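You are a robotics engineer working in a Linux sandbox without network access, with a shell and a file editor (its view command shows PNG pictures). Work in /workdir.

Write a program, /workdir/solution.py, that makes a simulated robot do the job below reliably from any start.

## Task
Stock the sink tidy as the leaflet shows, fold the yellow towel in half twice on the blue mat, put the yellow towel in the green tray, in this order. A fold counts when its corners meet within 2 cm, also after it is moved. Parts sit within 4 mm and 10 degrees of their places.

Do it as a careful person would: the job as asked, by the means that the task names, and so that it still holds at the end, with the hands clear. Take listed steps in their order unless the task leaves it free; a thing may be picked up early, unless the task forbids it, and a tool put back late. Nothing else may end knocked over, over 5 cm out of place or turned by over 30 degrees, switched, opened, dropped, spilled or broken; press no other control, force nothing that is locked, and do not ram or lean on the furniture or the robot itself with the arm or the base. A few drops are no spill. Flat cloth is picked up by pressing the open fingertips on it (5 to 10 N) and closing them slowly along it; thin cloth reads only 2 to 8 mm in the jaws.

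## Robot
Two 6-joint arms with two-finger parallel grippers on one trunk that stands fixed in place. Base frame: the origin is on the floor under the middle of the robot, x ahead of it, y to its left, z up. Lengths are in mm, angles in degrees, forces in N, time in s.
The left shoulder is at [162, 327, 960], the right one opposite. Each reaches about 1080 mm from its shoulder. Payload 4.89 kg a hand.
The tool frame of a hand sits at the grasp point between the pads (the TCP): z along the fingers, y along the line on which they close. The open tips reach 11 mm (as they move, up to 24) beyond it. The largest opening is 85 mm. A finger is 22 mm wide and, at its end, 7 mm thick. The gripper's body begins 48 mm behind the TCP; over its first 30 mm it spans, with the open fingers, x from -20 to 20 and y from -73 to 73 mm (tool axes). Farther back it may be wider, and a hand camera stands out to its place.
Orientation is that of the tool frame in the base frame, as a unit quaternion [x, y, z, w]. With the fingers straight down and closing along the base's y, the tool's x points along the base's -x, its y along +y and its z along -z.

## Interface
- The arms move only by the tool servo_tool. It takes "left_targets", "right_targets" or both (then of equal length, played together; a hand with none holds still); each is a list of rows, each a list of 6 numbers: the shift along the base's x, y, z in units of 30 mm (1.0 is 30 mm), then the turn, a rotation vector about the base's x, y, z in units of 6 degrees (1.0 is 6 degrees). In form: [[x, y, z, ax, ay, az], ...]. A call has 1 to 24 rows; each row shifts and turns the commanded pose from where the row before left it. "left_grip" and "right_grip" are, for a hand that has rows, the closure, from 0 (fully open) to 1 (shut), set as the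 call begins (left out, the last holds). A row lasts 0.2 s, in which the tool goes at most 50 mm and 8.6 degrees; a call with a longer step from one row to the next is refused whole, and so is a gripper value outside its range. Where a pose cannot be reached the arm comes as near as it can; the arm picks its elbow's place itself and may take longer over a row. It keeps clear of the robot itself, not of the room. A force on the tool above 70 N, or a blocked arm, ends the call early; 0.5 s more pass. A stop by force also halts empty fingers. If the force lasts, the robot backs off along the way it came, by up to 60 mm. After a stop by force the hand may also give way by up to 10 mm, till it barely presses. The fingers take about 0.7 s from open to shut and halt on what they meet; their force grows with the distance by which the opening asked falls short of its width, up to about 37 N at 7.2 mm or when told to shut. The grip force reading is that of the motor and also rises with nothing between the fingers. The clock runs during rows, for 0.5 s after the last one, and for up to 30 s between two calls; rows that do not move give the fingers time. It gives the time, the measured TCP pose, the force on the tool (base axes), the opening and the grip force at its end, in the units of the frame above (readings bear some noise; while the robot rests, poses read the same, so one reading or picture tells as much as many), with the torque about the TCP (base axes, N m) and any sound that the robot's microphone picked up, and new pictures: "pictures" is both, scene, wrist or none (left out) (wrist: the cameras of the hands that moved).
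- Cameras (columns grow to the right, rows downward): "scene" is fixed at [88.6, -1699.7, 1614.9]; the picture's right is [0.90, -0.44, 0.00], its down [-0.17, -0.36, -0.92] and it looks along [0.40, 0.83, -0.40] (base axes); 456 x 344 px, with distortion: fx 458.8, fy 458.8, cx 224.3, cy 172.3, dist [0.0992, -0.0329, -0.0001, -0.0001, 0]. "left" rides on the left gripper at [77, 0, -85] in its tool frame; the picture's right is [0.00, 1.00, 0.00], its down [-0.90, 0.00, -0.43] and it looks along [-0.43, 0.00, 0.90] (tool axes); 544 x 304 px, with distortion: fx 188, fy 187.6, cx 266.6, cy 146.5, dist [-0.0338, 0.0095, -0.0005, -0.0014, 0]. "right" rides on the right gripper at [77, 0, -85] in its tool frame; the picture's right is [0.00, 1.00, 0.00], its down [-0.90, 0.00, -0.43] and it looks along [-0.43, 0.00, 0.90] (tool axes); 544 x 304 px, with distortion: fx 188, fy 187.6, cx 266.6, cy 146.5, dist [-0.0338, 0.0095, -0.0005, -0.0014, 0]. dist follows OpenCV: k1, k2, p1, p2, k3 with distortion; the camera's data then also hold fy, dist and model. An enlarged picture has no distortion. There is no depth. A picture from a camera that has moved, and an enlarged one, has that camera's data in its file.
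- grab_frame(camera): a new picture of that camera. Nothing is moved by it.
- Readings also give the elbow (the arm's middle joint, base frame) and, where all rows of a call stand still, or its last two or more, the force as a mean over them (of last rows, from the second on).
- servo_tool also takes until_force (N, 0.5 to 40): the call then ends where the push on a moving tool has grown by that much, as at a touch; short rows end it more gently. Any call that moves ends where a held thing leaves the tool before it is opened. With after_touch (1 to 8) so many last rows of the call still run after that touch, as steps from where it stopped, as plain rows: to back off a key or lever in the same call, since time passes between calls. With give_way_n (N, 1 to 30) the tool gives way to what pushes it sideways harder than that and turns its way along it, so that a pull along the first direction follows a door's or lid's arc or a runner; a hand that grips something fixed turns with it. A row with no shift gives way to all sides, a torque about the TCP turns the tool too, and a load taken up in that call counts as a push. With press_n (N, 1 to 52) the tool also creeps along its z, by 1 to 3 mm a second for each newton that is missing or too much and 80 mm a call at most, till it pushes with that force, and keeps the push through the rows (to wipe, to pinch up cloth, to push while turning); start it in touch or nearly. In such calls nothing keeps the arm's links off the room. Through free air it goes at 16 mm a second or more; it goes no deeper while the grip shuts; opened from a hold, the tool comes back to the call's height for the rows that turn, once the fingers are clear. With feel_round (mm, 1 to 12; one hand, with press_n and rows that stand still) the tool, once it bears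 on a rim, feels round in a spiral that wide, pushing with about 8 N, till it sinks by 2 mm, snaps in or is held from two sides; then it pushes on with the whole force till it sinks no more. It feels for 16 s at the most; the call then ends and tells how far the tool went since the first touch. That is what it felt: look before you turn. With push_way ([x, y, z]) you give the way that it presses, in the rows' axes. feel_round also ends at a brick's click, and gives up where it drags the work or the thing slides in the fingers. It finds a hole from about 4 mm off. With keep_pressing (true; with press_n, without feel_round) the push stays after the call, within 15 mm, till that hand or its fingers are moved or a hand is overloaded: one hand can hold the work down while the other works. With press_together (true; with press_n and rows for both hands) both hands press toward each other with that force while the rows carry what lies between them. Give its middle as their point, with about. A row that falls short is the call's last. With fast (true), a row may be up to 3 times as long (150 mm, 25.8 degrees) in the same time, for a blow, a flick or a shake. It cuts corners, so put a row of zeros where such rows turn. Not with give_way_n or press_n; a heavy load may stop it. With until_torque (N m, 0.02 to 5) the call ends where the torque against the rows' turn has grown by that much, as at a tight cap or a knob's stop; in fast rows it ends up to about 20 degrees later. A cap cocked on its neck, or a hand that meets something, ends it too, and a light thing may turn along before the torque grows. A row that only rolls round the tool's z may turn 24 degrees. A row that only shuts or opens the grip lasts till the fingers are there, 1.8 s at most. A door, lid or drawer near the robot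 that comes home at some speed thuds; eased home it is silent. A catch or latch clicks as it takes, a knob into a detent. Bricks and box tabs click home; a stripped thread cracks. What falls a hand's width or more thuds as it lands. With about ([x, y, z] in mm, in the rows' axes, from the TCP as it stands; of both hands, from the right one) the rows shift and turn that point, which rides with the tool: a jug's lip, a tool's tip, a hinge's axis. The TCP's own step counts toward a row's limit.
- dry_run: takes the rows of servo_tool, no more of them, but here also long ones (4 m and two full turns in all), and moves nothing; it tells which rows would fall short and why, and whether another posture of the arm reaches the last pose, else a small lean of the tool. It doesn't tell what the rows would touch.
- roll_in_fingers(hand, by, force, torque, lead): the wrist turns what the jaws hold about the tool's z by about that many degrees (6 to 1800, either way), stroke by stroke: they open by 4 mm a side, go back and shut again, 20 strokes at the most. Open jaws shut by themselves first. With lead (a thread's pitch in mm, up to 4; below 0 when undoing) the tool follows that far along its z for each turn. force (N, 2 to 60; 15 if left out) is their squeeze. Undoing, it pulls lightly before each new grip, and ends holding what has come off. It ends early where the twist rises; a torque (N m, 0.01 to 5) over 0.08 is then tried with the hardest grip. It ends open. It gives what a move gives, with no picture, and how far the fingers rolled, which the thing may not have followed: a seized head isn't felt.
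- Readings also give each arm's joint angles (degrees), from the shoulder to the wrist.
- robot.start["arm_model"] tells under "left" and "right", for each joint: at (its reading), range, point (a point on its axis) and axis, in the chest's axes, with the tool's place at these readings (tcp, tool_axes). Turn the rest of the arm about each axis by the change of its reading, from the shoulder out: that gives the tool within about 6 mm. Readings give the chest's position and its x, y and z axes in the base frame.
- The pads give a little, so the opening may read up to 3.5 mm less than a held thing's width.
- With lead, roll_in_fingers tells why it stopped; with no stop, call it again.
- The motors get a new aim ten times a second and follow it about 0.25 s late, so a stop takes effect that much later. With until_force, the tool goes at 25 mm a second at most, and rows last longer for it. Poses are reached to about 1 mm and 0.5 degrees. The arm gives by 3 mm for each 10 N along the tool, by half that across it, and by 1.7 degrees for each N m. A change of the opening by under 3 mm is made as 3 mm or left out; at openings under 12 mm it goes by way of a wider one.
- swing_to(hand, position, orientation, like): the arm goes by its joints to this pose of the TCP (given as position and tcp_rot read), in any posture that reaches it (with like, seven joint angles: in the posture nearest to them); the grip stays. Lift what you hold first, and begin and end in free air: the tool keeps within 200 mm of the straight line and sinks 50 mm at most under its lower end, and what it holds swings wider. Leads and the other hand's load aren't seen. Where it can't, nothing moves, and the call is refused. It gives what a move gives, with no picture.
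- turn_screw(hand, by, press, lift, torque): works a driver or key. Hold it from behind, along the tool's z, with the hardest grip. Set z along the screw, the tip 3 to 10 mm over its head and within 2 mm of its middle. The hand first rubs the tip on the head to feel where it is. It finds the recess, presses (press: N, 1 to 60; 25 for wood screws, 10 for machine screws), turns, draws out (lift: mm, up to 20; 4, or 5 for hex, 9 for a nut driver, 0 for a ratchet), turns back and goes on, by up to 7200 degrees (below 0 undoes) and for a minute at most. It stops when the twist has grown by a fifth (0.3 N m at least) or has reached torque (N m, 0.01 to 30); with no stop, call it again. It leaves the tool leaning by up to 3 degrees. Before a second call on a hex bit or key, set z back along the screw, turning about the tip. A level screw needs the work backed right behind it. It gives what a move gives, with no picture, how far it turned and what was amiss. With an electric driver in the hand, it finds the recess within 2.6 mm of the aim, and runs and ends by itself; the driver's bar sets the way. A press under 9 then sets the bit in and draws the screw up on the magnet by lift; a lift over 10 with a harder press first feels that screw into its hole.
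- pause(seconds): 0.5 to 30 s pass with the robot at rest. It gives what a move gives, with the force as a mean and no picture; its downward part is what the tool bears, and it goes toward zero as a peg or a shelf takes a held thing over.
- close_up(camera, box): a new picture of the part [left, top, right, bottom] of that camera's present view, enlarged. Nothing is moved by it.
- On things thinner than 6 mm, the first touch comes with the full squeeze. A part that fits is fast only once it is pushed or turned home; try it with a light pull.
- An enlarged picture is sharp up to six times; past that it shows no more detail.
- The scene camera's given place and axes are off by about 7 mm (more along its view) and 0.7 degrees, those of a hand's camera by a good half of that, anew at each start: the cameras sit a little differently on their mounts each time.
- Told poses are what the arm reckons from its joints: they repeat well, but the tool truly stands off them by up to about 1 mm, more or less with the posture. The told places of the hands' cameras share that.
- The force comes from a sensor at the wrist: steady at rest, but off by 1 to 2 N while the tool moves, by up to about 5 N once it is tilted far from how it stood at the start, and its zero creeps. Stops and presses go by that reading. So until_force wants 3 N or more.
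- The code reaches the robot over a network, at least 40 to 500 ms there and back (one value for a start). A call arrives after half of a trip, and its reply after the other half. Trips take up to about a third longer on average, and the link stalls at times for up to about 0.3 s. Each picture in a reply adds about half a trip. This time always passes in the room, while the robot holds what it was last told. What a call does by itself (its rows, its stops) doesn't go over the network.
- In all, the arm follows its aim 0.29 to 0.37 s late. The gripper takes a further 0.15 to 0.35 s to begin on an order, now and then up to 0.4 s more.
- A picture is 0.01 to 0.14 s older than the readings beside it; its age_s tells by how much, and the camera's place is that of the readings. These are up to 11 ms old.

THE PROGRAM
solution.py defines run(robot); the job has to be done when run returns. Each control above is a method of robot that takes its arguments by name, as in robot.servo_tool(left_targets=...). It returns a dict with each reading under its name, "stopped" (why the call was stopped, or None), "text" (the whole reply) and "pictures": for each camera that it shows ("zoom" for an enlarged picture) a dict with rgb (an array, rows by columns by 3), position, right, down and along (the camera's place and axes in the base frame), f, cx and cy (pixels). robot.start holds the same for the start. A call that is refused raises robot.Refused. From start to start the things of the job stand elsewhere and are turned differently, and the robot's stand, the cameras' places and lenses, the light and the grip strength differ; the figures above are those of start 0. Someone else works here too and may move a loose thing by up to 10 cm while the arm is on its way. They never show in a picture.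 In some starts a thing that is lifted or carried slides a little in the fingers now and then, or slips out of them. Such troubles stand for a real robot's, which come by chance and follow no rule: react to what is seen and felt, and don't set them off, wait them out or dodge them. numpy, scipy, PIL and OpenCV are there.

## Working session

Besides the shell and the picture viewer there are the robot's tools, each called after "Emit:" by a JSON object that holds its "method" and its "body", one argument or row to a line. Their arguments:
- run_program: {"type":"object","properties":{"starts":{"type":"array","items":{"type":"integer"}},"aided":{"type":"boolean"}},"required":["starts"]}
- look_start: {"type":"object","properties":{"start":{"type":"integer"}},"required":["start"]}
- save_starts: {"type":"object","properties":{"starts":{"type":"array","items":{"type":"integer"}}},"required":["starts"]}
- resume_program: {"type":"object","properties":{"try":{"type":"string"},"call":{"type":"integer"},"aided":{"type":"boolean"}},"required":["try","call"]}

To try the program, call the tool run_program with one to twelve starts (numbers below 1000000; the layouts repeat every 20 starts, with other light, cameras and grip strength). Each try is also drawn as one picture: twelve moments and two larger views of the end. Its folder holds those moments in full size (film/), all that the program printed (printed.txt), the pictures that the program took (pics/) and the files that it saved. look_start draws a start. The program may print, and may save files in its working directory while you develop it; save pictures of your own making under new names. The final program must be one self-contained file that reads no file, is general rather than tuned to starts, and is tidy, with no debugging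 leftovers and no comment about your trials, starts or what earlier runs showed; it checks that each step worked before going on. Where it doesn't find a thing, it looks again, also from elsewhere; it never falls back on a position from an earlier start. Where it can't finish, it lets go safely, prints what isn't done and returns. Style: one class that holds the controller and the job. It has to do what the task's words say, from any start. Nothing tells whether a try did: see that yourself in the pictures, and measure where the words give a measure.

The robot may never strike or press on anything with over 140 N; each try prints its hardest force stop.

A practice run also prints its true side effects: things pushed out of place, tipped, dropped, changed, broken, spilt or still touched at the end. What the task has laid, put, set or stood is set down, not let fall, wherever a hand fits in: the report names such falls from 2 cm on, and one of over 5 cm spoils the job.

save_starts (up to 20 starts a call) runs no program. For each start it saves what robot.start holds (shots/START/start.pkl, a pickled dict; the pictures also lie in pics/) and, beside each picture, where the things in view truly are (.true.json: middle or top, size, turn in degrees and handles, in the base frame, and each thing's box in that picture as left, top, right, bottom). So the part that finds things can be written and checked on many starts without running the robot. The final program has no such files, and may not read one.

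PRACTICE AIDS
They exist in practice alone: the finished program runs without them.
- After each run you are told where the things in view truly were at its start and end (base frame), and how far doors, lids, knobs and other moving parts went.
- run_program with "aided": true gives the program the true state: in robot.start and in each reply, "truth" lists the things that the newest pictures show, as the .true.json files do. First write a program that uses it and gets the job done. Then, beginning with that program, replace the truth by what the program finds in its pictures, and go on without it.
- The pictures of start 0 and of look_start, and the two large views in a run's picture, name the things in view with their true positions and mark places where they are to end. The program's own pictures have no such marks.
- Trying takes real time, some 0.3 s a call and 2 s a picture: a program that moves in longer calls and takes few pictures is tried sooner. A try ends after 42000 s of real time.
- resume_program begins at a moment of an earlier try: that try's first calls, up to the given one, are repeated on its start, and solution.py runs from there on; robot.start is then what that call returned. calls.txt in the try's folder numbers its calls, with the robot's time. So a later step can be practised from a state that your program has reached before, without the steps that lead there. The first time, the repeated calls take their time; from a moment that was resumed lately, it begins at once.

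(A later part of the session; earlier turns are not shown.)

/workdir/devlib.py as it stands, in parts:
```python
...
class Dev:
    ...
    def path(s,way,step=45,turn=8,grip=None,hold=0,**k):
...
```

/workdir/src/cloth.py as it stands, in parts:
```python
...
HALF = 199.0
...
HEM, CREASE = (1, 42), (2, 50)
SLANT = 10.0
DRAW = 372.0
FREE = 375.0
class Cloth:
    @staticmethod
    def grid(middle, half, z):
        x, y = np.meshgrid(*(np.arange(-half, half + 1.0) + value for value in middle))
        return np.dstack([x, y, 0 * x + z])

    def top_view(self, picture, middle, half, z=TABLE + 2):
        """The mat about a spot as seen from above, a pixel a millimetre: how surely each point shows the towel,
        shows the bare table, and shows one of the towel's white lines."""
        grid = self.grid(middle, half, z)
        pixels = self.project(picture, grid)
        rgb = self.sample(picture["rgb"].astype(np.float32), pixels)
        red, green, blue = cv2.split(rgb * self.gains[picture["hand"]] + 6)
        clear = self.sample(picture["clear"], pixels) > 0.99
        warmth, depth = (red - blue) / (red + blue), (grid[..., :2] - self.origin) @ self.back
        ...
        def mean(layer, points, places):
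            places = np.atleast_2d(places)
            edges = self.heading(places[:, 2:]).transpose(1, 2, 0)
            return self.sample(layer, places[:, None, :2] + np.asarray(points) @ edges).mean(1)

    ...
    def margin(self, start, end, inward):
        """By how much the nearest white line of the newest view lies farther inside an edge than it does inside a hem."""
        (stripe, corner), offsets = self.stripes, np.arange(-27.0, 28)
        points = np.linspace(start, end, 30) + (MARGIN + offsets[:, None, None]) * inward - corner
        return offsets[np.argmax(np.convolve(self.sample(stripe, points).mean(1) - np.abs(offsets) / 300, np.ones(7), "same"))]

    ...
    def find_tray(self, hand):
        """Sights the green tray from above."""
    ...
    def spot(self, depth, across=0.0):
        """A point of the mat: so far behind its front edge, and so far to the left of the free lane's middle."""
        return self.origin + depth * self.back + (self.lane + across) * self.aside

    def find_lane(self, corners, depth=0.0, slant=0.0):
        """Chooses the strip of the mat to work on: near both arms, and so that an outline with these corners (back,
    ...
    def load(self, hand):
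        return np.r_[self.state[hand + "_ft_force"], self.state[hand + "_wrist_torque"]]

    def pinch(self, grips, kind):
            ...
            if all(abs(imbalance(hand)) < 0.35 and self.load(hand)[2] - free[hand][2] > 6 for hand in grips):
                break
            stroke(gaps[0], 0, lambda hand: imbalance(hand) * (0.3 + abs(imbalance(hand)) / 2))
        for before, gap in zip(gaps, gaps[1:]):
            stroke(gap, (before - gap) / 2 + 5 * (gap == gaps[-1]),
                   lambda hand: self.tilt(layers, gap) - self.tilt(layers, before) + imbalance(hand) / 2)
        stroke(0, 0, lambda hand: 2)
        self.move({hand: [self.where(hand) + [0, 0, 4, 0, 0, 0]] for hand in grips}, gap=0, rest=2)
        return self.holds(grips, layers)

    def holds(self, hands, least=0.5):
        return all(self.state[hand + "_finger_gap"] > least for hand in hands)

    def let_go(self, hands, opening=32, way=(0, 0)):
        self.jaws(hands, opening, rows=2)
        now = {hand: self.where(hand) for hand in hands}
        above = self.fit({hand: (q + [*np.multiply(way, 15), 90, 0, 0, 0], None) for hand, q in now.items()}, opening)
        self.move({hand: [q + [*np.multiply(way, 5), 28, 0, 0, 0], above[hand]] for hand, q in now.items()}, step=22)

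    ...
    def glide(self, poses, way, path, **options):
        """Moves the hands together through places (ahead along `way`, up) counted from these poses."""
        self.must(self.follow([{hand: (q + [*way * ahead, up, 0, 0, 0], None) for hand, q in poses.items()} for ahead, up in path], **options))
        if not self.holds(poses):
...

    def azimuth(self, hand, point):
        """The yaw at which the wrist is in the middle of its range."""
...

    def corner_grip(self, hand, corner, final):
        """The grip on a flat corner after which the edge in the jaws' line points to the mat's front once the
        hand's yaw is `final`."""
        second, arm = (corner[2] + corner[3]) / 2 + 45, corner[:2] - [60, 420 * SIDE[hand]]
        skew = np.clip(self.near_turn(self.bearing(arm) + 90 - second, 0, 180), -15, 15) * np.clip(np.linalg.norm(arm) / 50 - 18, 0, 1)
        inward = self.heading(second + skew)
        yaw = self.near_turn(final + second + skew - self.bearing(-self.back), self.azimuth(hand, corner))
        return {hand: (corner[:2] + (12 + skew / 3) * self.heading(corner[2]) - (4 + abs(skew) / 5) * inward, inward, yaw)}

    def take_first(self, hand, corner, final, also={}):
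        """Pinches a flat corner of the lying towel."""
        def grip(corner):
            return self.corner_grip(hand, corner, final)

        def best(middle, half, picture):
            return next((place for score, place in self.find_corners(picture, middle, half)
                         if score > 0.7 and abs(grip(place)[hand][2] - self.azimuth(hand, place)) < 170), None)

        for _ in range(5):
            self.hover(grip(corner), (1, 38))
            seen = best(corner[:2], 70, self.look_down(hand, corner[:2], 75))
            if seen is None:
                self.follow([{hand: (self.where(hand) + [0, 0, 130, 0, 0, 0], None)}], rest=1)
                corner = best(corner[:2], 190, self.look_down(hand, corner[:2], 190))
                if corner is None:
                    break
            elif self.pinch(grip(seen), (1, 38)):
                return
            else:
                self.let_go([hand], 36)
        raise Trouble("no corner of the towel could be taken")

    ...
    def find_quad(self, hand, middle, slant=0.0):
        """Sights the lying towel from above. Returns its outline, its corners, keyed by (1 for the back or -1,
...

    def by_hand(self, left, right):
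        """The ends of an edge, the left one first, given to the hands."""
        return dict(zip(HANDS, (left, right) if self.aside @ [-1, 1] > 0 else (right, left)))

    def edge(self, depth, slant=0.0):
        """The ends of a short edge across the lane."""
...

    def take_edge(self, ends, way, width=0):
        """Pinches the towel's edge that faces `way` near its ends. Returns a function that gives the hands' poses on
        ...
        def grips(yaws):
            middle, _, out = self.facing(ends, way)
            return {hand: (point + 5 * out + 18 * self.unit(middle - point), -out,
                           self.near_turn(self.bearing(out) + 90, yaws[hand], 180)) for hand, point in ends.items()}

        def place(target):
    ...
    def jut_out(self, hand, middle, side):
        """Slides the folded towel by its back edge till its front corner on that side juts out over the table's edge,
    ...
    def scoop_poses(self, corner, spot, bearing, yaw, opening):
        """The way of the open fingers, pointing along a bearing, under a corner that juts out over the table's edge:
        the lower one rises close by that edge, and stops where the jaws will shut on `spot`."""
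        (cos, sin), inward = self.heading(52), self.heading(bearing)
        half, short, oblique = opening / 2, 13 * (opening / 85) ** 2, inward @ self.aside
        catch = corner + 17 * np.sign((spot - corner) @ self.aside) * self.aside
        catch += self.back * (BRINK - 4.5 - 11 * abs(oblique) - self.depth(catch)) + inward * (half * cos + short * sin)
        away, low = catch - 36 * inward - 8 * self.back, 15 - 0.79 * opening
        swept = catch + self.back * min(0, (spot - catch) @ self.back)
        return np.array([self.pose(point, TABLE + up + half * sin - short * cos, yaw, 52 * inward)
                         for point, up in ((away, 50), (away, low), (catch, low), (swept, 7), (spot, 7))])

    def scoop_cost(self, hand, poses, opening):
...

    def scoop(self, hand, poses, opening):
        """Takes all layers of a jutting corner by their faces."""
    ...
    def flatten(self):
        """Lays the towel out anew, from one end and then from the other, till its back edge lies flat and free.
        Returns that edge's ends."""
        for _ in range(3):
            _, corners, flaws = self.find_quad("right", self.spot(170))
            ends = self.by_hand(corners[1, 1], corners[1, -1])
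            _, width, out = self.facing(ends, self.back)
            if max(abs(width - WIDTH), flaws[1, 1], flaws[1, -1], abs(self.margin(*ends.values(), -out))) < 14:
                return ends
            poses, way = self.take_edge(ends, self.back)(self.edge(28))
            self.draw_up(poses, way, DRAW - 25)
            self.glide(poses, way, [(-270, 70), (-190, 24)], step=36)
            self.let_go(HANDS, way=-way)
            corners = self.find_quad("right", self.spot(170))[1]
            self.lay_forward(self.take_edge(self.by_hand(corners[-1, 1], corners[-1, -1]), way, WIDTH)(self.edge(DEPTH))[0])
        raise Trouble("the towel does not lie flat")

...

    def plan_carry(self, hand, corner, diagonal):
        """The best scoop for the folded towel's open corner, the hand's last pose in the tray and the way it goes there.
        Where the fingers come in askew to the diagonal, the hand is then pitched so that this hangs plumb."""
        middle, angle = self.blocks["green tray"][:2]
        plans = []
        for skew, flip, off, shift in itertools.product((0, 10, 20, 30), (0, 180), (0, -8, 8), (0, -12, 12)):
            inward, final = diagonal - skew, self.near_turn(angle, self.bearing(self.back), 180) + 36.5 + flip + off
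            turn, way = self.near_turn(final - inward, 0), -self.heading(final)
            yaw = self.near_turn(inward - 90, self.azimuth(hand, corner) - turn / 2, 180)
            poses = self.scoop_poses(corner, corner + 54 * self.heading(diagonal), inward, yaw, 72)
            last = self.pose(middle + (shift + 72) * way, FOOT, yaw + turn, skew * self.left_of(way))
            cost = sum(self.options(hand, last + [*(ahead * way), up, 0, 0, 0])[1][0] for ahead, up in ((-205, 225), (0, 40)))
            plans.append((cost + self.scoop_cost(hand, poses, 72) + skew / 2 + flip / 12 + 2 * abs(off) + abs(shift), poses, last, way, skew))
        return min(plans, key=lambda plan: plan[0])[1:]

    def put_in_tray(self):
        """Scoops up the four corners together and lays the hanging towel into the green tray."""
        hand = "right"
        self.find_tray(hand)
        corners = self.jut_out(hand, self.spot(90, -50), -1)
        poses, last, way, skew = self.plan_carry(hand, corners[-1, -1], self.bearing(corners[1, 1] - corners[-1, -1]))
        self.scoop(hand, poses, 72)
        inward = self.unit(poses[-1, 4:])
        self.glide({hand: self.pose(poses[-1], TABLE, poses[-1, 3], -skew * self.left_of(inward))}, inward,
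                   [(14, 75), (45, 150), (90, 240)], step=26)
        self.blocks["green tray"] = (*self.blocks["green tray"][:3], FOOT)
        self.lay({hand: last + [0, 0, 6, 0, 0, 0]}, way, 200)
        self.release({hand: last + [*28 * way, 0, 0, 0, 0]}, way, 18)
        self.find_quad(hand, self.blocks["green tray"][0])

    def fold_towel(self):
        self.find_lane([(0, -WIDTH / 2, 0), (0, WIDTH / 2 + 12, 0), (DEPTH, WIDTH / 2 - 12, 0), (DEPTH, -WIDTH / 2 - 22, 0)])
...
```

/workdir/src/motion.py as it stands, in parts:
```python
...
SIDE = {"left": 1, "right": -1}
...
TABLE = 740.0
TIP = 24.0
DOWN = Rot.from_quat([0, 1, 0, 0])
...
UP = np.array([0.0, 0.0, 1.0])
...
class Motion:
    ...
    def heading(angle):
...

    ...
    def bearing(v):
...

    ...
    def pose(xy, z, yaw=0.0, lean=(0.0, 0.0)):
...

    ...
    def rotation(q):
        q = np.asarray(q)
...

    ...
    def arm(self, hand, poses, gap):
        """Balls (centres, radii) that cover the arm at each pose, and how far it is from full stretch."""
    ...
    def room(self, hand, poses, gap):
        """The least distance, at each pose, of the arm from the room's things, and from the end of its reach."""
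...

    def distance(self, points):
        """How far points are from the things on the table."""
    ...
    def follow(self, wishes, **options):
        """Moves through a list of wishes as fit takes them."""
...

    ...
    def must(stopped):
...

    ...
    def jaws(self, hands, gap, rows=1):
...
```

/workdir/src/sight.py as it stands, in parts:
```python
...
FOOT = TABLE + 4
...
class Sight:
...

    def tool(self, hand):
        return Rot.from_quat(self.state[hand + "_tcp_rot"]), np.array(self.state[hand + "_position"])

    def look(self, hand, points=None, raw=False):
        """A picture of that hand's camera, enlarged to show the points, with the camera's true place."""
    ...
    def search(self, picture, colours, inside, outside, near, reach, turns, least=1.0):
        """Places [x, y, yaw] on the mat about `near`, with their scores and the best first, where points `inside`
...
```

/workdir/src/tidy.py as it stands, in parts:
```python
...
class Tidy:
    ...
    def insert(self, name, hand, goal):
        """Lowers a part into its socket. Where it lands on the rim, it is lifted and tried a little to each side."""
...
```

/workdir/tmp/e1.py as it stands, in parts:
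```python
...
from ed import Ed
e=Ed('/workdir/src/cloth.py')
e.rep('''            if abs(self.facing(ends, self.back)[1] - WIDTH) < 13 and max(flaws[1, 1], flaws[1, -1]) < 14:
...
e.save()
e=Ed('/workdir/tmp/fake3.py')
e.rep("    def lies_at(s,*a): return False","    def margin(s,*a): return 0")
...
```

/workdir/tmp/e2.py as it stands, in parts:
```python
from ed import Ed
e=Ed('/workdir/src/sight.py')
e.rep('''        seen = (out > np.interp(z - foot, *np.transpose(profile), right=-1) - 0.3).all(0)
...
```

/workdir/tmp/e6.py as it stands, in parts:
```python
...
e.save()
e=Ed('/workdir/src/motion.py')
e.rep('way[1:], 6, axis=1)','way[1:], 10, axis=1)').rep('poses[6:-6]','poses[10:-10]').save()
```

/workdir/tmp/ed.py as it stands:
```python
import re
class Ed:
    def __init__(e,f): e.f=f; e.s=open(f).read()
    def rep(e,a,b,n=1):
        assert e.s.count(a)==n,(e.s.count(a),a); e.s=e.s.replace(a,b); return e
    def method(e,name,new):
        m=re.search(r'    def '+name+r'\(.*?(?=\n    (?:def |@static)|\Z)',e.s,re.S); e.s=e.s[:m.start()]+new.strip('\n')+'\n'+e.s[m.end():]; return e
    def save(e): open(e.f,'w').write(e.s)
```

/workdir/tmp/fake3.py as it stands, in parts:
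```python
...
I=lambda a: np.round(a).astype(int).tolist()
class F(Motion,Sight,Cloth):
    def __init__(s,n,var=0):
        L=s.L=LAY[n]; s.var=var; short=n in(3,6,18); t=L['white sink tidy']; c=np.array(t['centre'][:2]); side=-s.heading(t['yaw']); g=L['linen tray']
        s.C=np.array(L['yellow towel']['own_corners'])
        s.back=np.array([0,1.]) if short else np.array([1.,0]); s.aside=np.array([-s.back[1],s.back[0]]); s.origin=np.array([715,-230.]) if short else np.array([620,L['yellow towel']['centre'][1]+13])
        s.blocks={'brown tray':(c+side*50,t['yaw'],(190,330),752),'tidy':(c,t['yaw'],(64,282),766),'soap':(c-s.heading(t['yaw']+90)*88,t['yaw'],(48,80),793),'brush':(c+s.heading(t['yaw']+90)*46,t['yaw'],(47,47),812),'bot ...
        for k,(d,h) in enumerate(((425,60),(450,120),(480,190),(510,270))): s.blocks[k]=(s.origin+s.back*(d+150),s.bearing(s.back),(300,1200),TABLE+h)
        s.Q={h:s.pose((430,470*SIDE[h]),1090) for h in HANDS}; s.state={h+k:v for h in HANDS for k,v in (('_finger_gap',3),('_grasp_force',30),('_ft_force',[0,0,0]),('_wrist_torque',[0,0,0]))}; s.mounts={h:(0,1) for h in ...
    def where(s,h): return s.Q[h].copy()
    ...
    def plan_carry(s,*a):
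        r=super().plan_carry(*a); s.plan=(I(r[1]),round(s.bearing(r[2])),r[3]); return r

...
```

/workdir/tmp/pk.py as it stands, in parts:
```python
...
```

```bash
cd /workdir && cp src/cloth.py tmp/cloth_N4.py
python3 - <<'E'
import sys; sys.path.insert(0,'tmp')
from ed import Ed
e=Ed('src/motion.py')
e.method('where','''
    def posed(self, point, rot, rough):
        """The pose with this place and rotation, and a yaw near `rough`."""
        z = rot.apply(UP)
        lean = z[:2] / max(1e-9, np.hypot(*z[:2])) * np.degrees(np.arccos(np.clip(-z[2], -1, 1)))
        yaw = (self.rotation([0, 0, 0, 0, *lean]) * DOWN.inv()).inv() * rot * DOWN.inv()
        return np.r_[point, self.near_turn(yaw.as_rotvec(degrees=True)[2], rough), lean]

    def tipped(self, q, lean):
        """A pose tipped over by a further lean."""
        return self.posed(q[:3], self.rotation([0, 0, 0, 0, *lean]) * DOWN.inv() * self.rotation(q), q[3])

    def tool(self, hand):
        return Rot.from_quat(self.state[hand + "_tcp_rot"]), np.array(self.state[hand + "_position"])

    def where(self, hand):
        (rot, tcp), joints = self.tool(hand), self.state[hand + "_joint angles"]
        return self.posed(tcp + TIP * rot.apply(UP), rot, (joints[6] - joints[0]) * SIDE[hand])
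''')
e.rep('''    @staticmethod
    def unit(v):''','''    @staticmethod
    def near_turn(angle, near, period=360):
        return near + (angle - near + period / 2) % period - period / 2

    @staticmethod
    def unit(v):''').save()
Ed('src/sight.py').rep('''    def tool(self, hand):
        return Rot.from_quat(self.state[hand + "_tcp_rot"]), np.array(self.state[hand + "_position"])

''','').save()
e=Ed('src/cloth.py')
e.rep('''    @staticmethod
    def near_turn(angle, near, period=360):
        return near + (angle - near + period / 2) % period - period / 2

''','')
e.rep("return self.holds(grips, layers)","return self.holds(grips, 2.25 * layers - 0.5)")
e.rep("(1, 38)","HEM",2).rep("(12 + skew / 3) * self.heading(corner[2]) - (4 + abs(skew) / 5)","(14 + skew / 3) * self.heading(corner[2]) - (5 + abs(skew) / 5)")
e.rep("self.let_go([hand], 36)","self.let_go([hand], 40)")
import re
m=re.search(r'    def lay\(.*?(?=    def lay_forward)',e.s,re.S); e.s=e.s[:m.start()]+e.s[m.end():]
e.method('plan_carry','''
    def plan_carry(self, hand, corner, diagonal):
        """The best scoop for the folded towel's open corner, the hand's pose as the towel hangs, its last pose in the
        tray and the way it goes there. Where the fingers come in askew to the diagonal, the hand is then pitched so that
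        this hangs plumb. It stays tipped as in the scoop, for setting it upright would shift the layers."""
        middle, angle = self.blocks["green tray"][:2]
        plans = []
        for skew, flip, off, lean in itertools.product((0, 10, 20, 30), (0, 180), (0, -8, 8), (SCOOP, 42, 30, 15)):
            inward, final = diagonal - skew, self.near_turn(angle, self.bearing(self.back), 180) + 36.5 + flip + off
            turn, way = self.near_turn(final - inward, 0), -self.heading(final)
            yaw = self.near_turn(inward - 90, self.azimuth(hand, corner) - turn / 2, 180)
            poses = self.scoop_poses(corner, corner + 54 * self.heading(diagonal), inward, yaw, 72)
            hang, last = (self.tipped(self.pose(point, FOOT, yaw + by, skew * self.heading(inward + by - 90)), lean * self.heading(inward + by))
                          for point, by in ((poses[-1], 0), (middle + 72 * way, turn)))
            free, slack = self.room(hand, [last + [*(ahead * way), up, 0, 0, 0] for ahead, up in ((-216, 245), (0, 70), (45, 70))], 22)
            cost = 2 * max(0, 12 - slack.min()) + 2 * max(0, 12 - free.min()) + self.scoop_cost(hand, poses, 72)
            plans.append((cost + skew / 2 + flip / 12 + abs(off) - lean, poses, hang, last, way))
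        return min(plans, key=lambda plan: plan[0])[1:]
''')
e.method('put_in_tray','''
    def put_in_tray(self):
        """Scoops up the four corners together and trails the hanging towel into the green tray."""
        hand = "right"
        self.find_tray(hand)
        corners = self.jut_out(hand, self.spot(90, -50), -1)
        poses, hang, last, way = self.plan_carry(hand, corners[-1, -1], self.bearing(corners[1, 1] - corners[-1, -1]))
        self.scoop(hand, poses, 72)
        self.glide({hand: hang}, self.unit(poses[-1, 4:]), [(14, 75), (45, 150), (90, 240)], step=26)
        self.blocks["green tray"] = (*self.blocks["green tray"][:3], FOOT)
        self.glide({hand: last}, way, [(-216, 250)], step=30, rest=1)
        self.glide({hand: last}, way, [(-216, 230), (-213, 214), (-176, 194), (-92, 125), (-25, 45), (0, 28)], step=24)
        self.jaws([hand], 22)
        self.must(self.follow([{hand: (last + [*way * ahead, up, 0, 0, 0], None)} for ahead, up in ((42, 36), (48, 90))], step=12, gap=22))
        self.find_quad(hand, self.blocks["green tray"][0])
''')
e.rep("SLANT = 10.0","SLANT = 10.0\nSCOOP = 52.0").rep("self.heading(52)","self.heading(SCOOP)").rep("52 * inward","SCOOP * inward")
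e.rep('''            poses, way = self.take_edge(ends, self.back)(self.edge(28))''','''            self.find_lane([(depth, across, 0) for depth, across in ((0, -150), (0, 162), (240, 162), (240, -150))])
            poses, way = self.take_edge(ends, self.back)(self.edge(28))''')
e.rep('''            return {hand: (point + 5 * out + 18 * self.unit(middle - point), -out,
                           self.near_turn(self.bearing(out) + 90, yaws[hand], 180)) for hand, point in ends.items()}
''','''            spots = {hand: point + 5 * out + np.outer(np.arange(18, 50, 4), self.unit(middle - point)) for hand, point in ends.items()}
            return {hand: (row[np.argmax(np.minimum(self.distance(np.c_[row - 24 * out, np.full(8, TABLE + 20)]), 24))], -out,
                           self.near_turn(self.bearing(out) + 90, yaws[hand], 180)) for hand, row in spots.items()}
''')
e.save()
f=Ed('tmp/fake3.py')
f.rep("s.plan=(I(r[1]),round(s.bearing(r[2])),r[3]); return r","B,R,_=s.arm('right',r[2]+[0,0,28,0,0,0],22); s.plan=(I(r[2]),'way',round(s.bearing(r[3])),'lean',round(np.hypot(*r[2][4:])),'scoop',round(s.bearing(r[0][-1,4:])-s.bearing(s.back)),'low',round((B[0,:,2]-R-FOOT)[[2,3,*range(6,len(R))]].min())); return r").save()
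E
time python3 tmp/fake3.py $(seq 0 19) 2>&1 | cut -c1-230
```

```text
Traceback (most recent call last):
  File "/workdir/tmp/fake3.py", line 80, in <module>
    n,var=map(int,(a+':0').split(':')[:2]); d=F(n,var); d.fold_towel(); d.put_in_tray()
                                                        ~~~~~~~~~~~~^^
  File "/workdir/src/cloth.py", line 662, in fold_towel
    self.fold_twice()
    ~~~~~~~~~~~~~~~^^
  File "/workdir/src/cloth.py", line 608, in fold_twice
    raise Trouble("the towel's closed corner was not gripped")
motion.Trouble: the towel's closed corner was not gripped
real	0m2.554s
user	0m2.469s
sys	0m0.200s
```

```bash
cd /workdir && sed -i "s/('_finger_gap',3)/('_finger_gap',4.5)/" tmp/fake3.py && time python3 tmp/fake3.py $(seq 0 19) 2>&1 | cut -c1-230
```

```text
0 lane [[760, -126], [760, -165]] free 1 t 193 [44, 70, 72] ([796, -518, 744, -32, 27, 44], 'way', -122, 'lean', 52, 'scoop', 43, 'low', 27)
1 lane [[760, -113], [760, -155]] free 25 t 193 [44, 79, 76] ([761, -514, 744, -38, 32, 41], 'way', -128, 'lean', 52, 'scoop', 43, 'low', 27)
2 lane [[760, -89], [760, -137]] free 20 t 193 [29, 29, 29] ([736, -456, 744, -59, 45, 26], 'way', -150, 'lean', 52, 'scoop', 43, 'low', 27)
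3 lane [[673, -90], [709, -90]] free 24 t 193 [45, 98, 104] ([1080, -24, 744, 50, 7, 33], 'way', -36, 'lean', 33, 'scoop', 13, 'low', 62)
4 lane [[760, -179], [760, -215]] free 58 t 194 [46, 75, 72] ([796, -565, 744, -54, 42, 31], 'way', -144, 'lean', 52, 'scoop', 43, 'low', 27)
5 lane [[760, -210], [760, -240]] free 4 t 194 [22, 22, 22] ([749, -552, 744, -78, 51, 11], 'way', -168, 'lean', 52, 'scoop', 43, 'low', 27)
6 lane [[673, -90], [697, -90]] free 14 t 193 [23, 23, 25] ([997, -111, 744, 11, 11, 57], 'way', -65, 'lean', 58, 'scoop', 13, 'low', 21)
7 lane [[760, -116], [760, -158]] free 20 t 194 [45, 87, 89] ([883, -495, 744, -32, 28, 44], 'way', -123, 'lean', 52, 'scoop', 43, 'low', 27)
8 lane [[760, -134], [760, -167]] free 76 t 194 [44, 142, 146] ([764, -615, 744, -30, 26, 45], 'way', -121, 'lean', 52, 'scoop', 43, 'low', 27)
9 lane [[760, -76], [760, -112]] free 84 t 193 [61, 137, 138] ([758, -530, 744, -52, 41, 32], 'way', -142, 'lean', 52, 'scoop', 43, 'low', 27)
10 lane [[760, -172], [760, -202]] free 70 t 194 [44, 122, 125] ([707, -619, 744, -58, 44, 27], 'way', -148, 'lean', 52, 'scoop', 43, 'low', 27)
11 lane [[760, -120], [760, -144]] free -6 t 193 [4, 4, 20] ([725, -442, 744, -68, 48, 19], 'way', -158, 'lean', 52, 'scoop', 42, 'low', 27)
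12 lane [[760, -82], [760, -115]] free 6 t 193 [34, 34, 31] ([836, -424, 744, -70, 49, 18], 'way', -160, 'lean', 52, 'scoop', 43, 'low', 27)
13 lane [[760, -102], [760, -135]] free -1 t 193 [12, 12, 22] ([732, -440, 744, -74, 50, 14], 'way', -164, 'lean', 52, 'scoop', 42, 'low', 27)
14 lane [[760, -77], [760, -113]] free 38 t 193 [72, 72, 69] ([805, -453, 744, -48, 39, 34], 'way', -138, 'lean', 52, 'scoop', 43, 'low', 27)
15 lane [[760, 11], [760, -37]] free -17 t 192 [4, 4, 23] ([812, -320, 744, -78, 51, 11], 'way', -168, 'lean', 52, 'scoop', 42, 'low', 27)
     land/release/follow {'l': [640, -197, 830, 10, 0, 0], 'r': [809, -157, 830, 10, -11, -4]} [[68, 68], [-1, 62]] 25 [('r', 'green tray', 4)]
16 lane [[760, -228], [760, -258]] free 18 t 194 [40, 40, 40] ([759, -576, 744, -50, 40, 33], 'way', -140, 'lean', 52, 'scoop', 43, 'low', 27)
17 lane [[760, -85], [760, -112]] free 20 t 193 [45, 55, 52] ([818, -433, 744, -48, 39, 34], 'way', -138, 'lean', 52, 'scoop', 43, 'low', 27)
18 lane [[667, -90], [700, -90]] free 49 t 193 [43, 69, 65] ([1044, -68, 744, 1, 20, 54], 'way', -74, 'lean', 58, 'scoop', 13, 'low', 21)
19 lane [[760, -77], [760, -113]] free 34 t 193 [75, 75, 72] ([794, -456, 744, -46, 38, 36], 'way', -136, 'lean', 52, 'scoop', 43, 'low', 27)
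real	0m44.127s
user	0m41.554s
sys	0m2.730s
```

```bash
cd /workdir && sed -i 's/(SCOOP, 42, 30, 15)/np.arange(SCOOP, 10, -8)/' src/cloth.py && python3 tmp/fake3.py 3 | cut -c1-200; grep -l 'slipped' runs/*/printed.txt | while read f; do echo "$f $(tr '\n' ';' < $f | cut -c1-200)"; done; echo; ls -d runs/0[2-6]*_start* | while read d; do grep -lq TOOK $d/log.txt 2>/dev/null && echo ${d##*start}; done | sort -u | wc -l; grep -h 'no longer\|not gripped\|askew\|does not go' runs/0[3-6]*/printed.txt | sort | uniq -c
```

```text
3 lane [[673, -90], [709, -90]] free 24 t 194 [45, 98, 104] ([1080, -24, 744, 51, 9, 31], 'way', -36, 'lean', 32, 'scoop', 13, 'low', 64)
runs/028_start146/printed.txt the block slipped out of the fingers;the block is no longer where it was;the block is no longer where it was;Traceback (most recent call last):;  File "solution.py", line 6, in run;    try: j.survey()
runs/035_start189/printed.txt ~~~~~~~~~~~~~^^^^^^^^^^^^^^^^^^;  File "/workdir/src/cloth.py", line 253, in take_second;    raise Trouble("the towel slipped out of the fingers");motion.Trouble: the towel slipped out of the fingers;
runs/035_start195/printed.txt ~~~~~~~~~~~~~^^^^^^^^^^^^^^^^^^;  File "/workdir/src/cloth.py", line 253, in take_second;    raise Trouble("the towel slipped out of the fingers");motion.Trouble: the towel slipped out of the fingers;
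runs/036_start207/printed.txt the brush slipped out of the fingers;a move ended early: stopped in row 10 (left hand): the force on the tool changed by as much as was asked; the commanded pose now lies on the row's line, as far alo
runs/036_start209/printed.txt  ~~~~~~~~~~~~~^^^^^^^^^^;  File "/workdir/src/tidy.py", line 37, in overview;    raise Trouble("the tidy or one of its parts was not found");motion.Trouble: the tidy or one of its parts was not found;
runs/061_start291/printed.txt {'turn': -45, 'nest': 3, 'depth': 20, 'short': 0, 'sag': 55, 'drag': 45};FAIL Trouble('the towel slipped out of the fingers');
runs/062_start303/printed.txt the brush slipped out of the fingers;FAIL Trouble('a move ended early: fell short');
runs/063_start338/printed.txt the bottle slipped out of the fingers;the bottle is no longer where it was;the bottle is no longer where it was;the bottle is no longer where it was;the bottle is no longer where it was;FAIL Trouble('
runs/064_start351/printed.txt the brush slipped out of the fingers;FAIL Trouble('a move ended early: stopped in row 4 (right hand): the force on the tool passed i;
runs/064_start358/printed.txt the brush slipped out of the fingers;a move ended early: stopped in row 10 (right hand): the force on the tool changed by as much as was asked; the commanded pose now lies on the row's line, as far al
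runs/065_start373/printed.txt the bottle slipped out of the fingers;the bottle is no longer where it was;the bottle is no longer where it was;the bottle is no longer where it was;the bottle is no longer where it was;FAIL Trouble('

69
      1     raise Trouble("the towel's edge was not gripped at both ends")
      3 FAIL Trouble("the towel's corner was not gripped")
      1 motion.Trouble: the towel's edge was not gripped at both ends
      7 the block is no longer where it was
      1 the block sat askew
      9 the bottle is no longer where it was
      2 the bottle was not gripped
      2 the brush does not go into its socket
      8 the brush is no longer where it was
      2 the brush sat askew
      4 the soap does not go into its socket
      8 the soap is no longer where it was
      1 the stopper is no longer where it was
```

```bash
cd /workdir && for d in runs/06[0345]_start*; do grep -H 'left the tool' $d/log.txt | cut -c1-110; done | head -30; ls runs/063_start338 | head -30 | tr '\n' ' '; python3 tmp/pk.py 4 240 '065_start373/00[6-9]*' '065_start373/01[0-3]*' '063_start338/00[6-9]*' '063_start338/01[0-3]*'
```

```text
runs/063_start338/log.txt:   ! 30.5 stopped in row 5 (right hand): the held thing left the tool; the comma []
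runs/064_start351/log.txt:   ! 57.0 stopped in row 7 (left hand): the held thing left the tool; the comman []
runs/064_start355/log.txt:   ! 76.4 stopped in row 5 (left hand): the held thing left the tool; the comman []
runs/064_start358/log.txt:   ! 64.7 stopped in row 7 (right hand): the held thing left the tool; the comma []
runs/065_start365/log.txt:   ! 206.9 stopped in row 14 (right hand): the held thing left the tool; the comm []
runs/065_start368/log.txt:   ! 164.2 stopped in row 4 (right hand): the held thing left the tool; the comma []
runs/065_start373/log.txt:   ! 31.4 stopped in row 5 (left hand): the held thing left the tool; the comman []
001_calibratel.pkl 002_surveyl.pkl 003_calibrater.pkl 004_surveyr.pkl 005_surveyl.pkl 006_surveyr.pkl 007_calibrater.pkl 008_overviewr.pkl 009_taker.pkl 010_calibrater.pkl 011_overviewr.pkl 012_calibrater.pkl 013_overviewr.pkl 014_calibrater.pkl 015_overviewr.pkl 016_taker.pkl 017_calibrater.pkl 018_overviewr.pkl 019_calibrater.pkl 020_overviewr.pkl 021_calibrater.pkl 022_overviewr.pkl 023_taker.pkl 024_calibrater.pkl 025_overviewr.pkl 026_calibrater.pkl 027_overviewr.pkl 028_calibrater.pkl 029_overviewr.pkl 030_taker.pkl 
```

View /workdir/tmp/m.png

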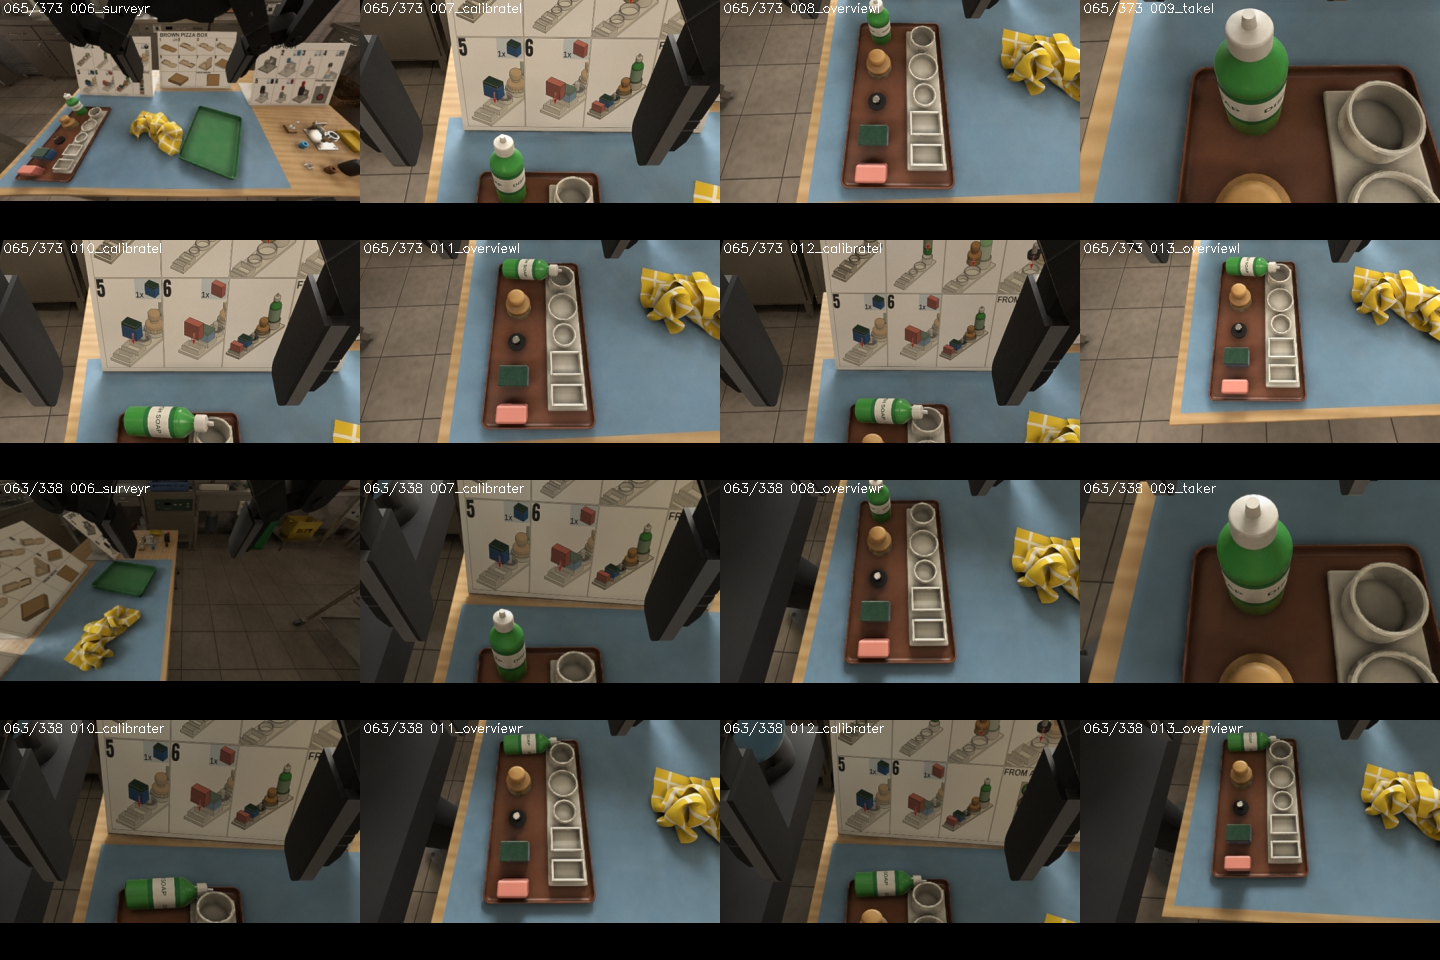

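```bash
cd /workdir && for d in 062_start303 064_start351 064_start358 036_start207; do echo $d; grep -E 'TOOK|SEATED|part brush|pic|FAIL' runs/$d/log.txt | sed -n '/TOOK brush/,$p' | head -14 | cut -c1-100 | tr '\n' '|'; echo; done; python3 tmp/pk.py 4 240 '062_start303/01[3-6]*' '064_start351/01[3-6]*' '064_start358/01[3-6]*'
```

```text
062_start303
TOOK brush (0, 0) 49.2 17.9| pic 013_calibrater call 36| pic 014_overviewr call 37|   part brush [1.2, -7.1, 0.7] merit 1.55| pic 015_taker call 39|   part brush [-1.1, 0.9, 0.7] merit 1.33| pic 016_taker call 41|   part brush [0.7, -1.9, 0.7] merit 1.22|TOOK brush (0, 0) 50.0 18.0| pic 017_putr call 46| pic 018_seatedr call 52|   part brush [-2.5, 0.1, -3.3] merit 1.47|SEATED brush True [0.7, 1.0] [751.0, 813.0] 0 t 86.7| pic 019_taker call 54|
064_start351
TOOK brush (0, 0) 49.3 32.6| pic 013_calibratel call 36| pic 014_overviewl call 37|   part brush [4.3, -0.1, 7.3] merit 1.99| pic 015_takel call 39|   part brush [0.9, 1.1, 7.3] merit 1.75|TOOK brush (0, 0) 48.7 32.2| pic 016_putl call 44| pic 017_seatedl call 50|   part brush [0.2, -0.1, 7.1] merit 1.54|SEATED brush True [-0.1, -0.0] [751.0, 813.0] 0 t 88.2| pic 018_takel call 52|TOOK stopper (0, 0) 13.9 29.0| pic 019_putl call 57|
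064_start358
TOOK brush (0, 0) 49.2 41.7| pic 013_calibrater call 40| pic 014_overviewr call 41|   part brush [8.0, -8.3, -0.9] merit 1.44| pic 015_taker call 43|   part brush [12.2, -9.0, -0.9] merit 1.02| pic 016_calibrater call 48| pic 017_overviewr call 49|   part brush [5.0, -1.0, 0.0] merit 1.57| pic 018_taker call 51|   part brush [2.7, -1.1, 0.0] merit 1.3|TOOK brush (0, 0) 50.0 39.7| pic 019_putr call 56| pic 020_seatedr call 62|
036_start207
TOOK brush (0, 0) 49.2 19.5| pic 013_calibratel call 35| pic 014_overviewl call 36|   part brush [2.7, -10.8, -2.1] score 0.86 0.26| pic 015_takel call 38|   part brush [7.7, -10.1, -2.1] score 0.8 0.12| pic 016_calibratel call 43| pic 017_overviewl call 44|   part brush [2.5, -7.1, -3.4] score 0.92 0.28| pic 018_takel call 46|   part brush [-3.1, -1.0, -3.4] score 0.83 0.21| pic 019_takel call 48|   part brush [-3.4, -0.7, -3.4] score 0.83 0.2|TOOK brush (0, 0) 49.6 19.5|
```

View /workdir/tmp/m.png

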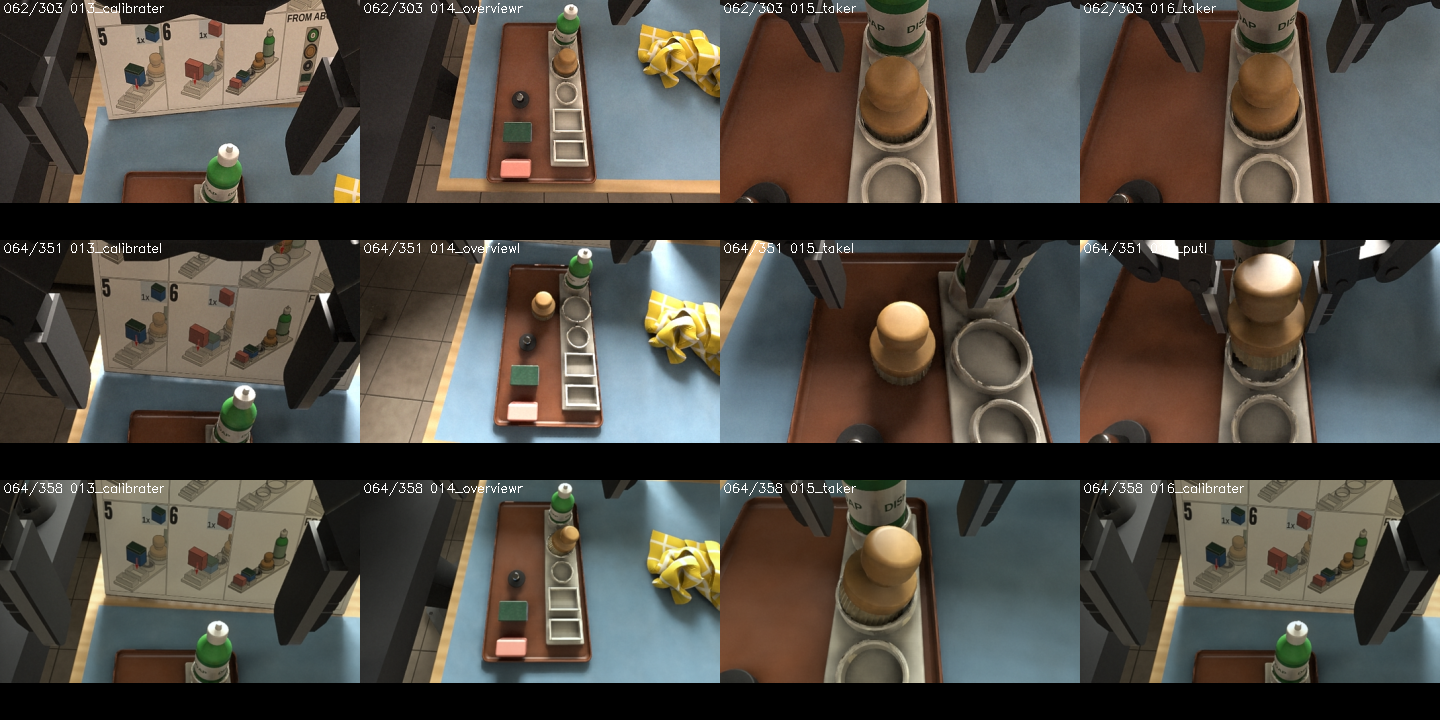

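```bash
cd /workdir && cat tmp/q1.py && python3 - <<'E'
import sys; sys.path.insert(0,'tmp')
from ed import Ed
e=Ed('src/cloth.py')
e.rep('''        for skew, flip, off, lean in itertools.product((0, 10, 20, 30), (0, 180), (0, -8, 8), np.arange(SCOOP, 10, -8)):
            inward, final = diagonal - skew, self.near_turn(angle, self.bearing(self.back), 180) + 36.5 + flip + off
''','''        for skew, off, lean in itertools.product((0, 10, 20, 30), (0, -8, 8), np.arange(SCOOP, 10, -8)):
            inward, final = diagonal - skew, self.near_turn(angle, self.bearing(self.back), 180) + 36.5 + off
''').rep(" + flip / 12 + abs(off)"," + abs(off)")
e.rep('''    def by_hand(self''','''    def misfit(self, corners, width):
        """How far apart the layers of the folded towel end, by its outline and by the white lines of its top layer."""
        corner, left, back = corners[-1, -1], corners[1, 1] - corners[1, -1], corners[1, -1] - corners[-1, -1]
        margins = (self.margin(corner, corner + 0.6 * left, self.unit(back)), self.margin(corner, corner + back, self.unit(left)))
        return [*margins, np.linalg.norm(left) - width, np.linalg.norm(back) - HALF]

    def by_hand(self''').save()
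E
cat > tmp/mf.py <<'E'
import sys,glob,re; sys.path.insert(0,'/workdir/tmp')
from q1 import *
for d in sorted(sum((glob.glob(f'/workdir/runs/{r}*') for r in sys.argv[1:]),[])):
    L=open(d+'/log.txt').read().split('\n'); out=[]; st=0
    for i,l in enumerate(L):
        if l.startswith('TAIL'): st=1
        if l.startswith('TRAY'): st=2
        if l.startswith('QUAD') and (st in(1,2) or 'put_in' in l):
            name=[x for x in L[:i] if x.startswith(' pic')][-1].split()[1]
            j,pic,truth=load(d[14:]+'/'+name[:3]+'*'); j.look_over=lambda *a:None; j.look_down=lambda *a:pic
            C=np.array([t for t in truth if t['name']=='yellow towel'][0]['own_corners'])
            import ast; Q=np.array(ast.literal_eval(l.split(' ',2)[2]))[:,:2].mean(0)
            tray='put_in' in l
            _,c,fl=j.find_quad('right',j.spot(*Q),j.near_turn(j.blocks['green tray'][1]-j.bearing(j.back),0,180) if tray else 10)
            D=np.linalg.norm(C[:,None]-C,axis=2)
            out.append(f"{'T' if tray else 'HQ'[st-1]} {np.round(j.misfit(c,295 if st==1 else 150)).astype(int).tolist()} true {round(max(D[0,3],D[1,2]) if st==1 else D.max())}"); st=0
    if out: print(d[14:],' | '.join(out))
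E
python3 tmp/mf.py 063 064 065
```

```text
import sys,pickle,glob; sys.path[:0]=['/workdir','/workdir/src']
from dev6 import *
class J(Motion,Sight,Tidy,Cloth): pass
def load(f):
    D=pickle.load(open(glob.glob('/workdir/runs/'+f)[0],'rb')); j=J(); vars(j).update(D['me']); j.state=D['state']; return j,D['pic'],{t['name']:t for t in D['truth'] or []}
if __name__=='__main__':
    j,p,T=load(sys.argv[1]); print(j.mounts,p['position'],p['f'],p['rgb'].shape,j.lane,j.spot(0))
    m=j.spot(60,20); t=j.top_view(p,m,240); im=(t*[255,80,255]).astype(np.uint8).copy()
    for c in T['yellow towel']['own_corners']: cv2.circle(im,tuple((np.array(c[:2])-m+240).astype(int)),3,(255,255,255),1)
    cv2.imwrite('/workdir/tmp/m.png',im)Traceback (most recent call last):
  File "/workdir/tmp/mf.py", line 11, in <module>
    C=np.array([t for t in truth if t['name']=='yellow towel'][0]['own_corners'])
                                    ~^^^^^^^^
TypeError: string indices must be integers, not 'str'
```

```bash
cd /workdir && sed -i "s/C=np.array(\[t for t in truth if t\['name'\]=='yellow towel'\]\[0\]\['own_corners'\])/C=np.array(truth['yellow towel']['own_corners'])/" tmp/mf.py && python3 tmp/mf.py 063 064 065
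```

```text
063_start320 H [2, 0, 5, 6] true 11 | Q [2, 7, 2, 15] true 15 | T [3, 9, 4, 16] true 16
063_start322 H [3, 0, 4, 9] true 12 | Q [3, 7, 0, 13] true 23 | T [-10, 16, 2, 26] true 29
063_start323 H [3, 2, 26, 24] true 20
063_start324 H [6, 0, 4, 13] true 11 | Q [3, 7, 2, 9] true 11 | T [8, 8, 84, 8] true 202
063_start325 H [4, 0, 2, 9] true 23 | Q [4, 4, 2, 17] true 15 | T [-4, 24, -2, 26] true 26
063_start326 H [4, 1, 4, 10] true 8 | Q [3, 7, 1, 11] true 34
063_start328 H [3, -1, 4, 8] true 12 | Q [3, 2, 2, 9] true 24 | T [1, -7, 142, -23] true 277
063_start329 H [4, 0, 4, 8] true 17 | Q [0, 5, 5, 11] true 21 | T [-5, 6, 61, -6] true 203
063_start331 H [0, -4, -32, 7] true 19
063_start333 H [1, 0, 5, 6] true 13 | Q [3, 6, 4, 14] true 14
063_start335 H [2, 2, 6, 8] true 13 | Q [2, 6, 1, 14] true 15 | T [0, -12, 5, 18] true 22
063_start338 H [5, 0, 4, 12] true 14 | Q [1, 3, 0, 10] true 11
064_start340 H [-7, -1, 4, -3] true 7
064_start341 H [2, 0, 4, 3] true 14
064_start343 H [4, -1, 3, 10] true 11
064_start345 H [-1, -1, 3, 2] true 16
064_start346 H [3, 0, 4, 9] true 12
064_start347 H [5, -1, 5, 12] true 12
064_start350 H [1, -1, 2, 6] true 16
064_start351 H [-9, -5, -30, -3] true 23
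064_start353 H [3, 0, 3, 9] true 12
064_start354 H [3, 0, 4, 8] true 14
064_start355 H [2, -1, 4, 6] true 67
064_start358 H [2, -1, 4, 7] true 13
065_start362 H [3, 0, 3, 12] true 9 | Q [4, 1, -2, 10] true 10 | T [6, 8, 2, 13] true 20
065_start363 H [4, 0, 4, 10] true 16 | Q [2, 3, 2, 8] true 11 | T [15, 12, 5, 25] true 22
065_start364 H [3, -1, 3, 10] true 19 | Q [4, 3, 1, 11] true 14 | T [4, 6, 3, 12] true 13
065_start366 H [4, 0, 4, 11] true 13 | Q [2, 5, 1, 12] true 13 | T [11, 15, 1, 19] true 18
065_start371 H [3, 0, 5, 10] true 10 | Q [3, -2, -18, 18] true 35 | T [0, 2, -6, 25] true 47
065_start372 H [3, 0, 3, 9] true 15 | Q [3, 3, -1, 15] true 13 | T [-8, -10, 5, 12] true 19
065_start373 H [4, 0, 4, 10] true 13 | Q [3, 5, 1, 11] true 12 | T [4, 11, 3, 11] true 26
065_start378 H [4, -1, 3, 10] true 13 | Q [1, 4, 0, 9] true 11 | T [7, 12, 4, 12] true 17
065_start379 H [3, 0, 3, 7] true 11 | Q [2, 10, 1, 16] true 22 | T [4, 14, 1, 16] true 20
```

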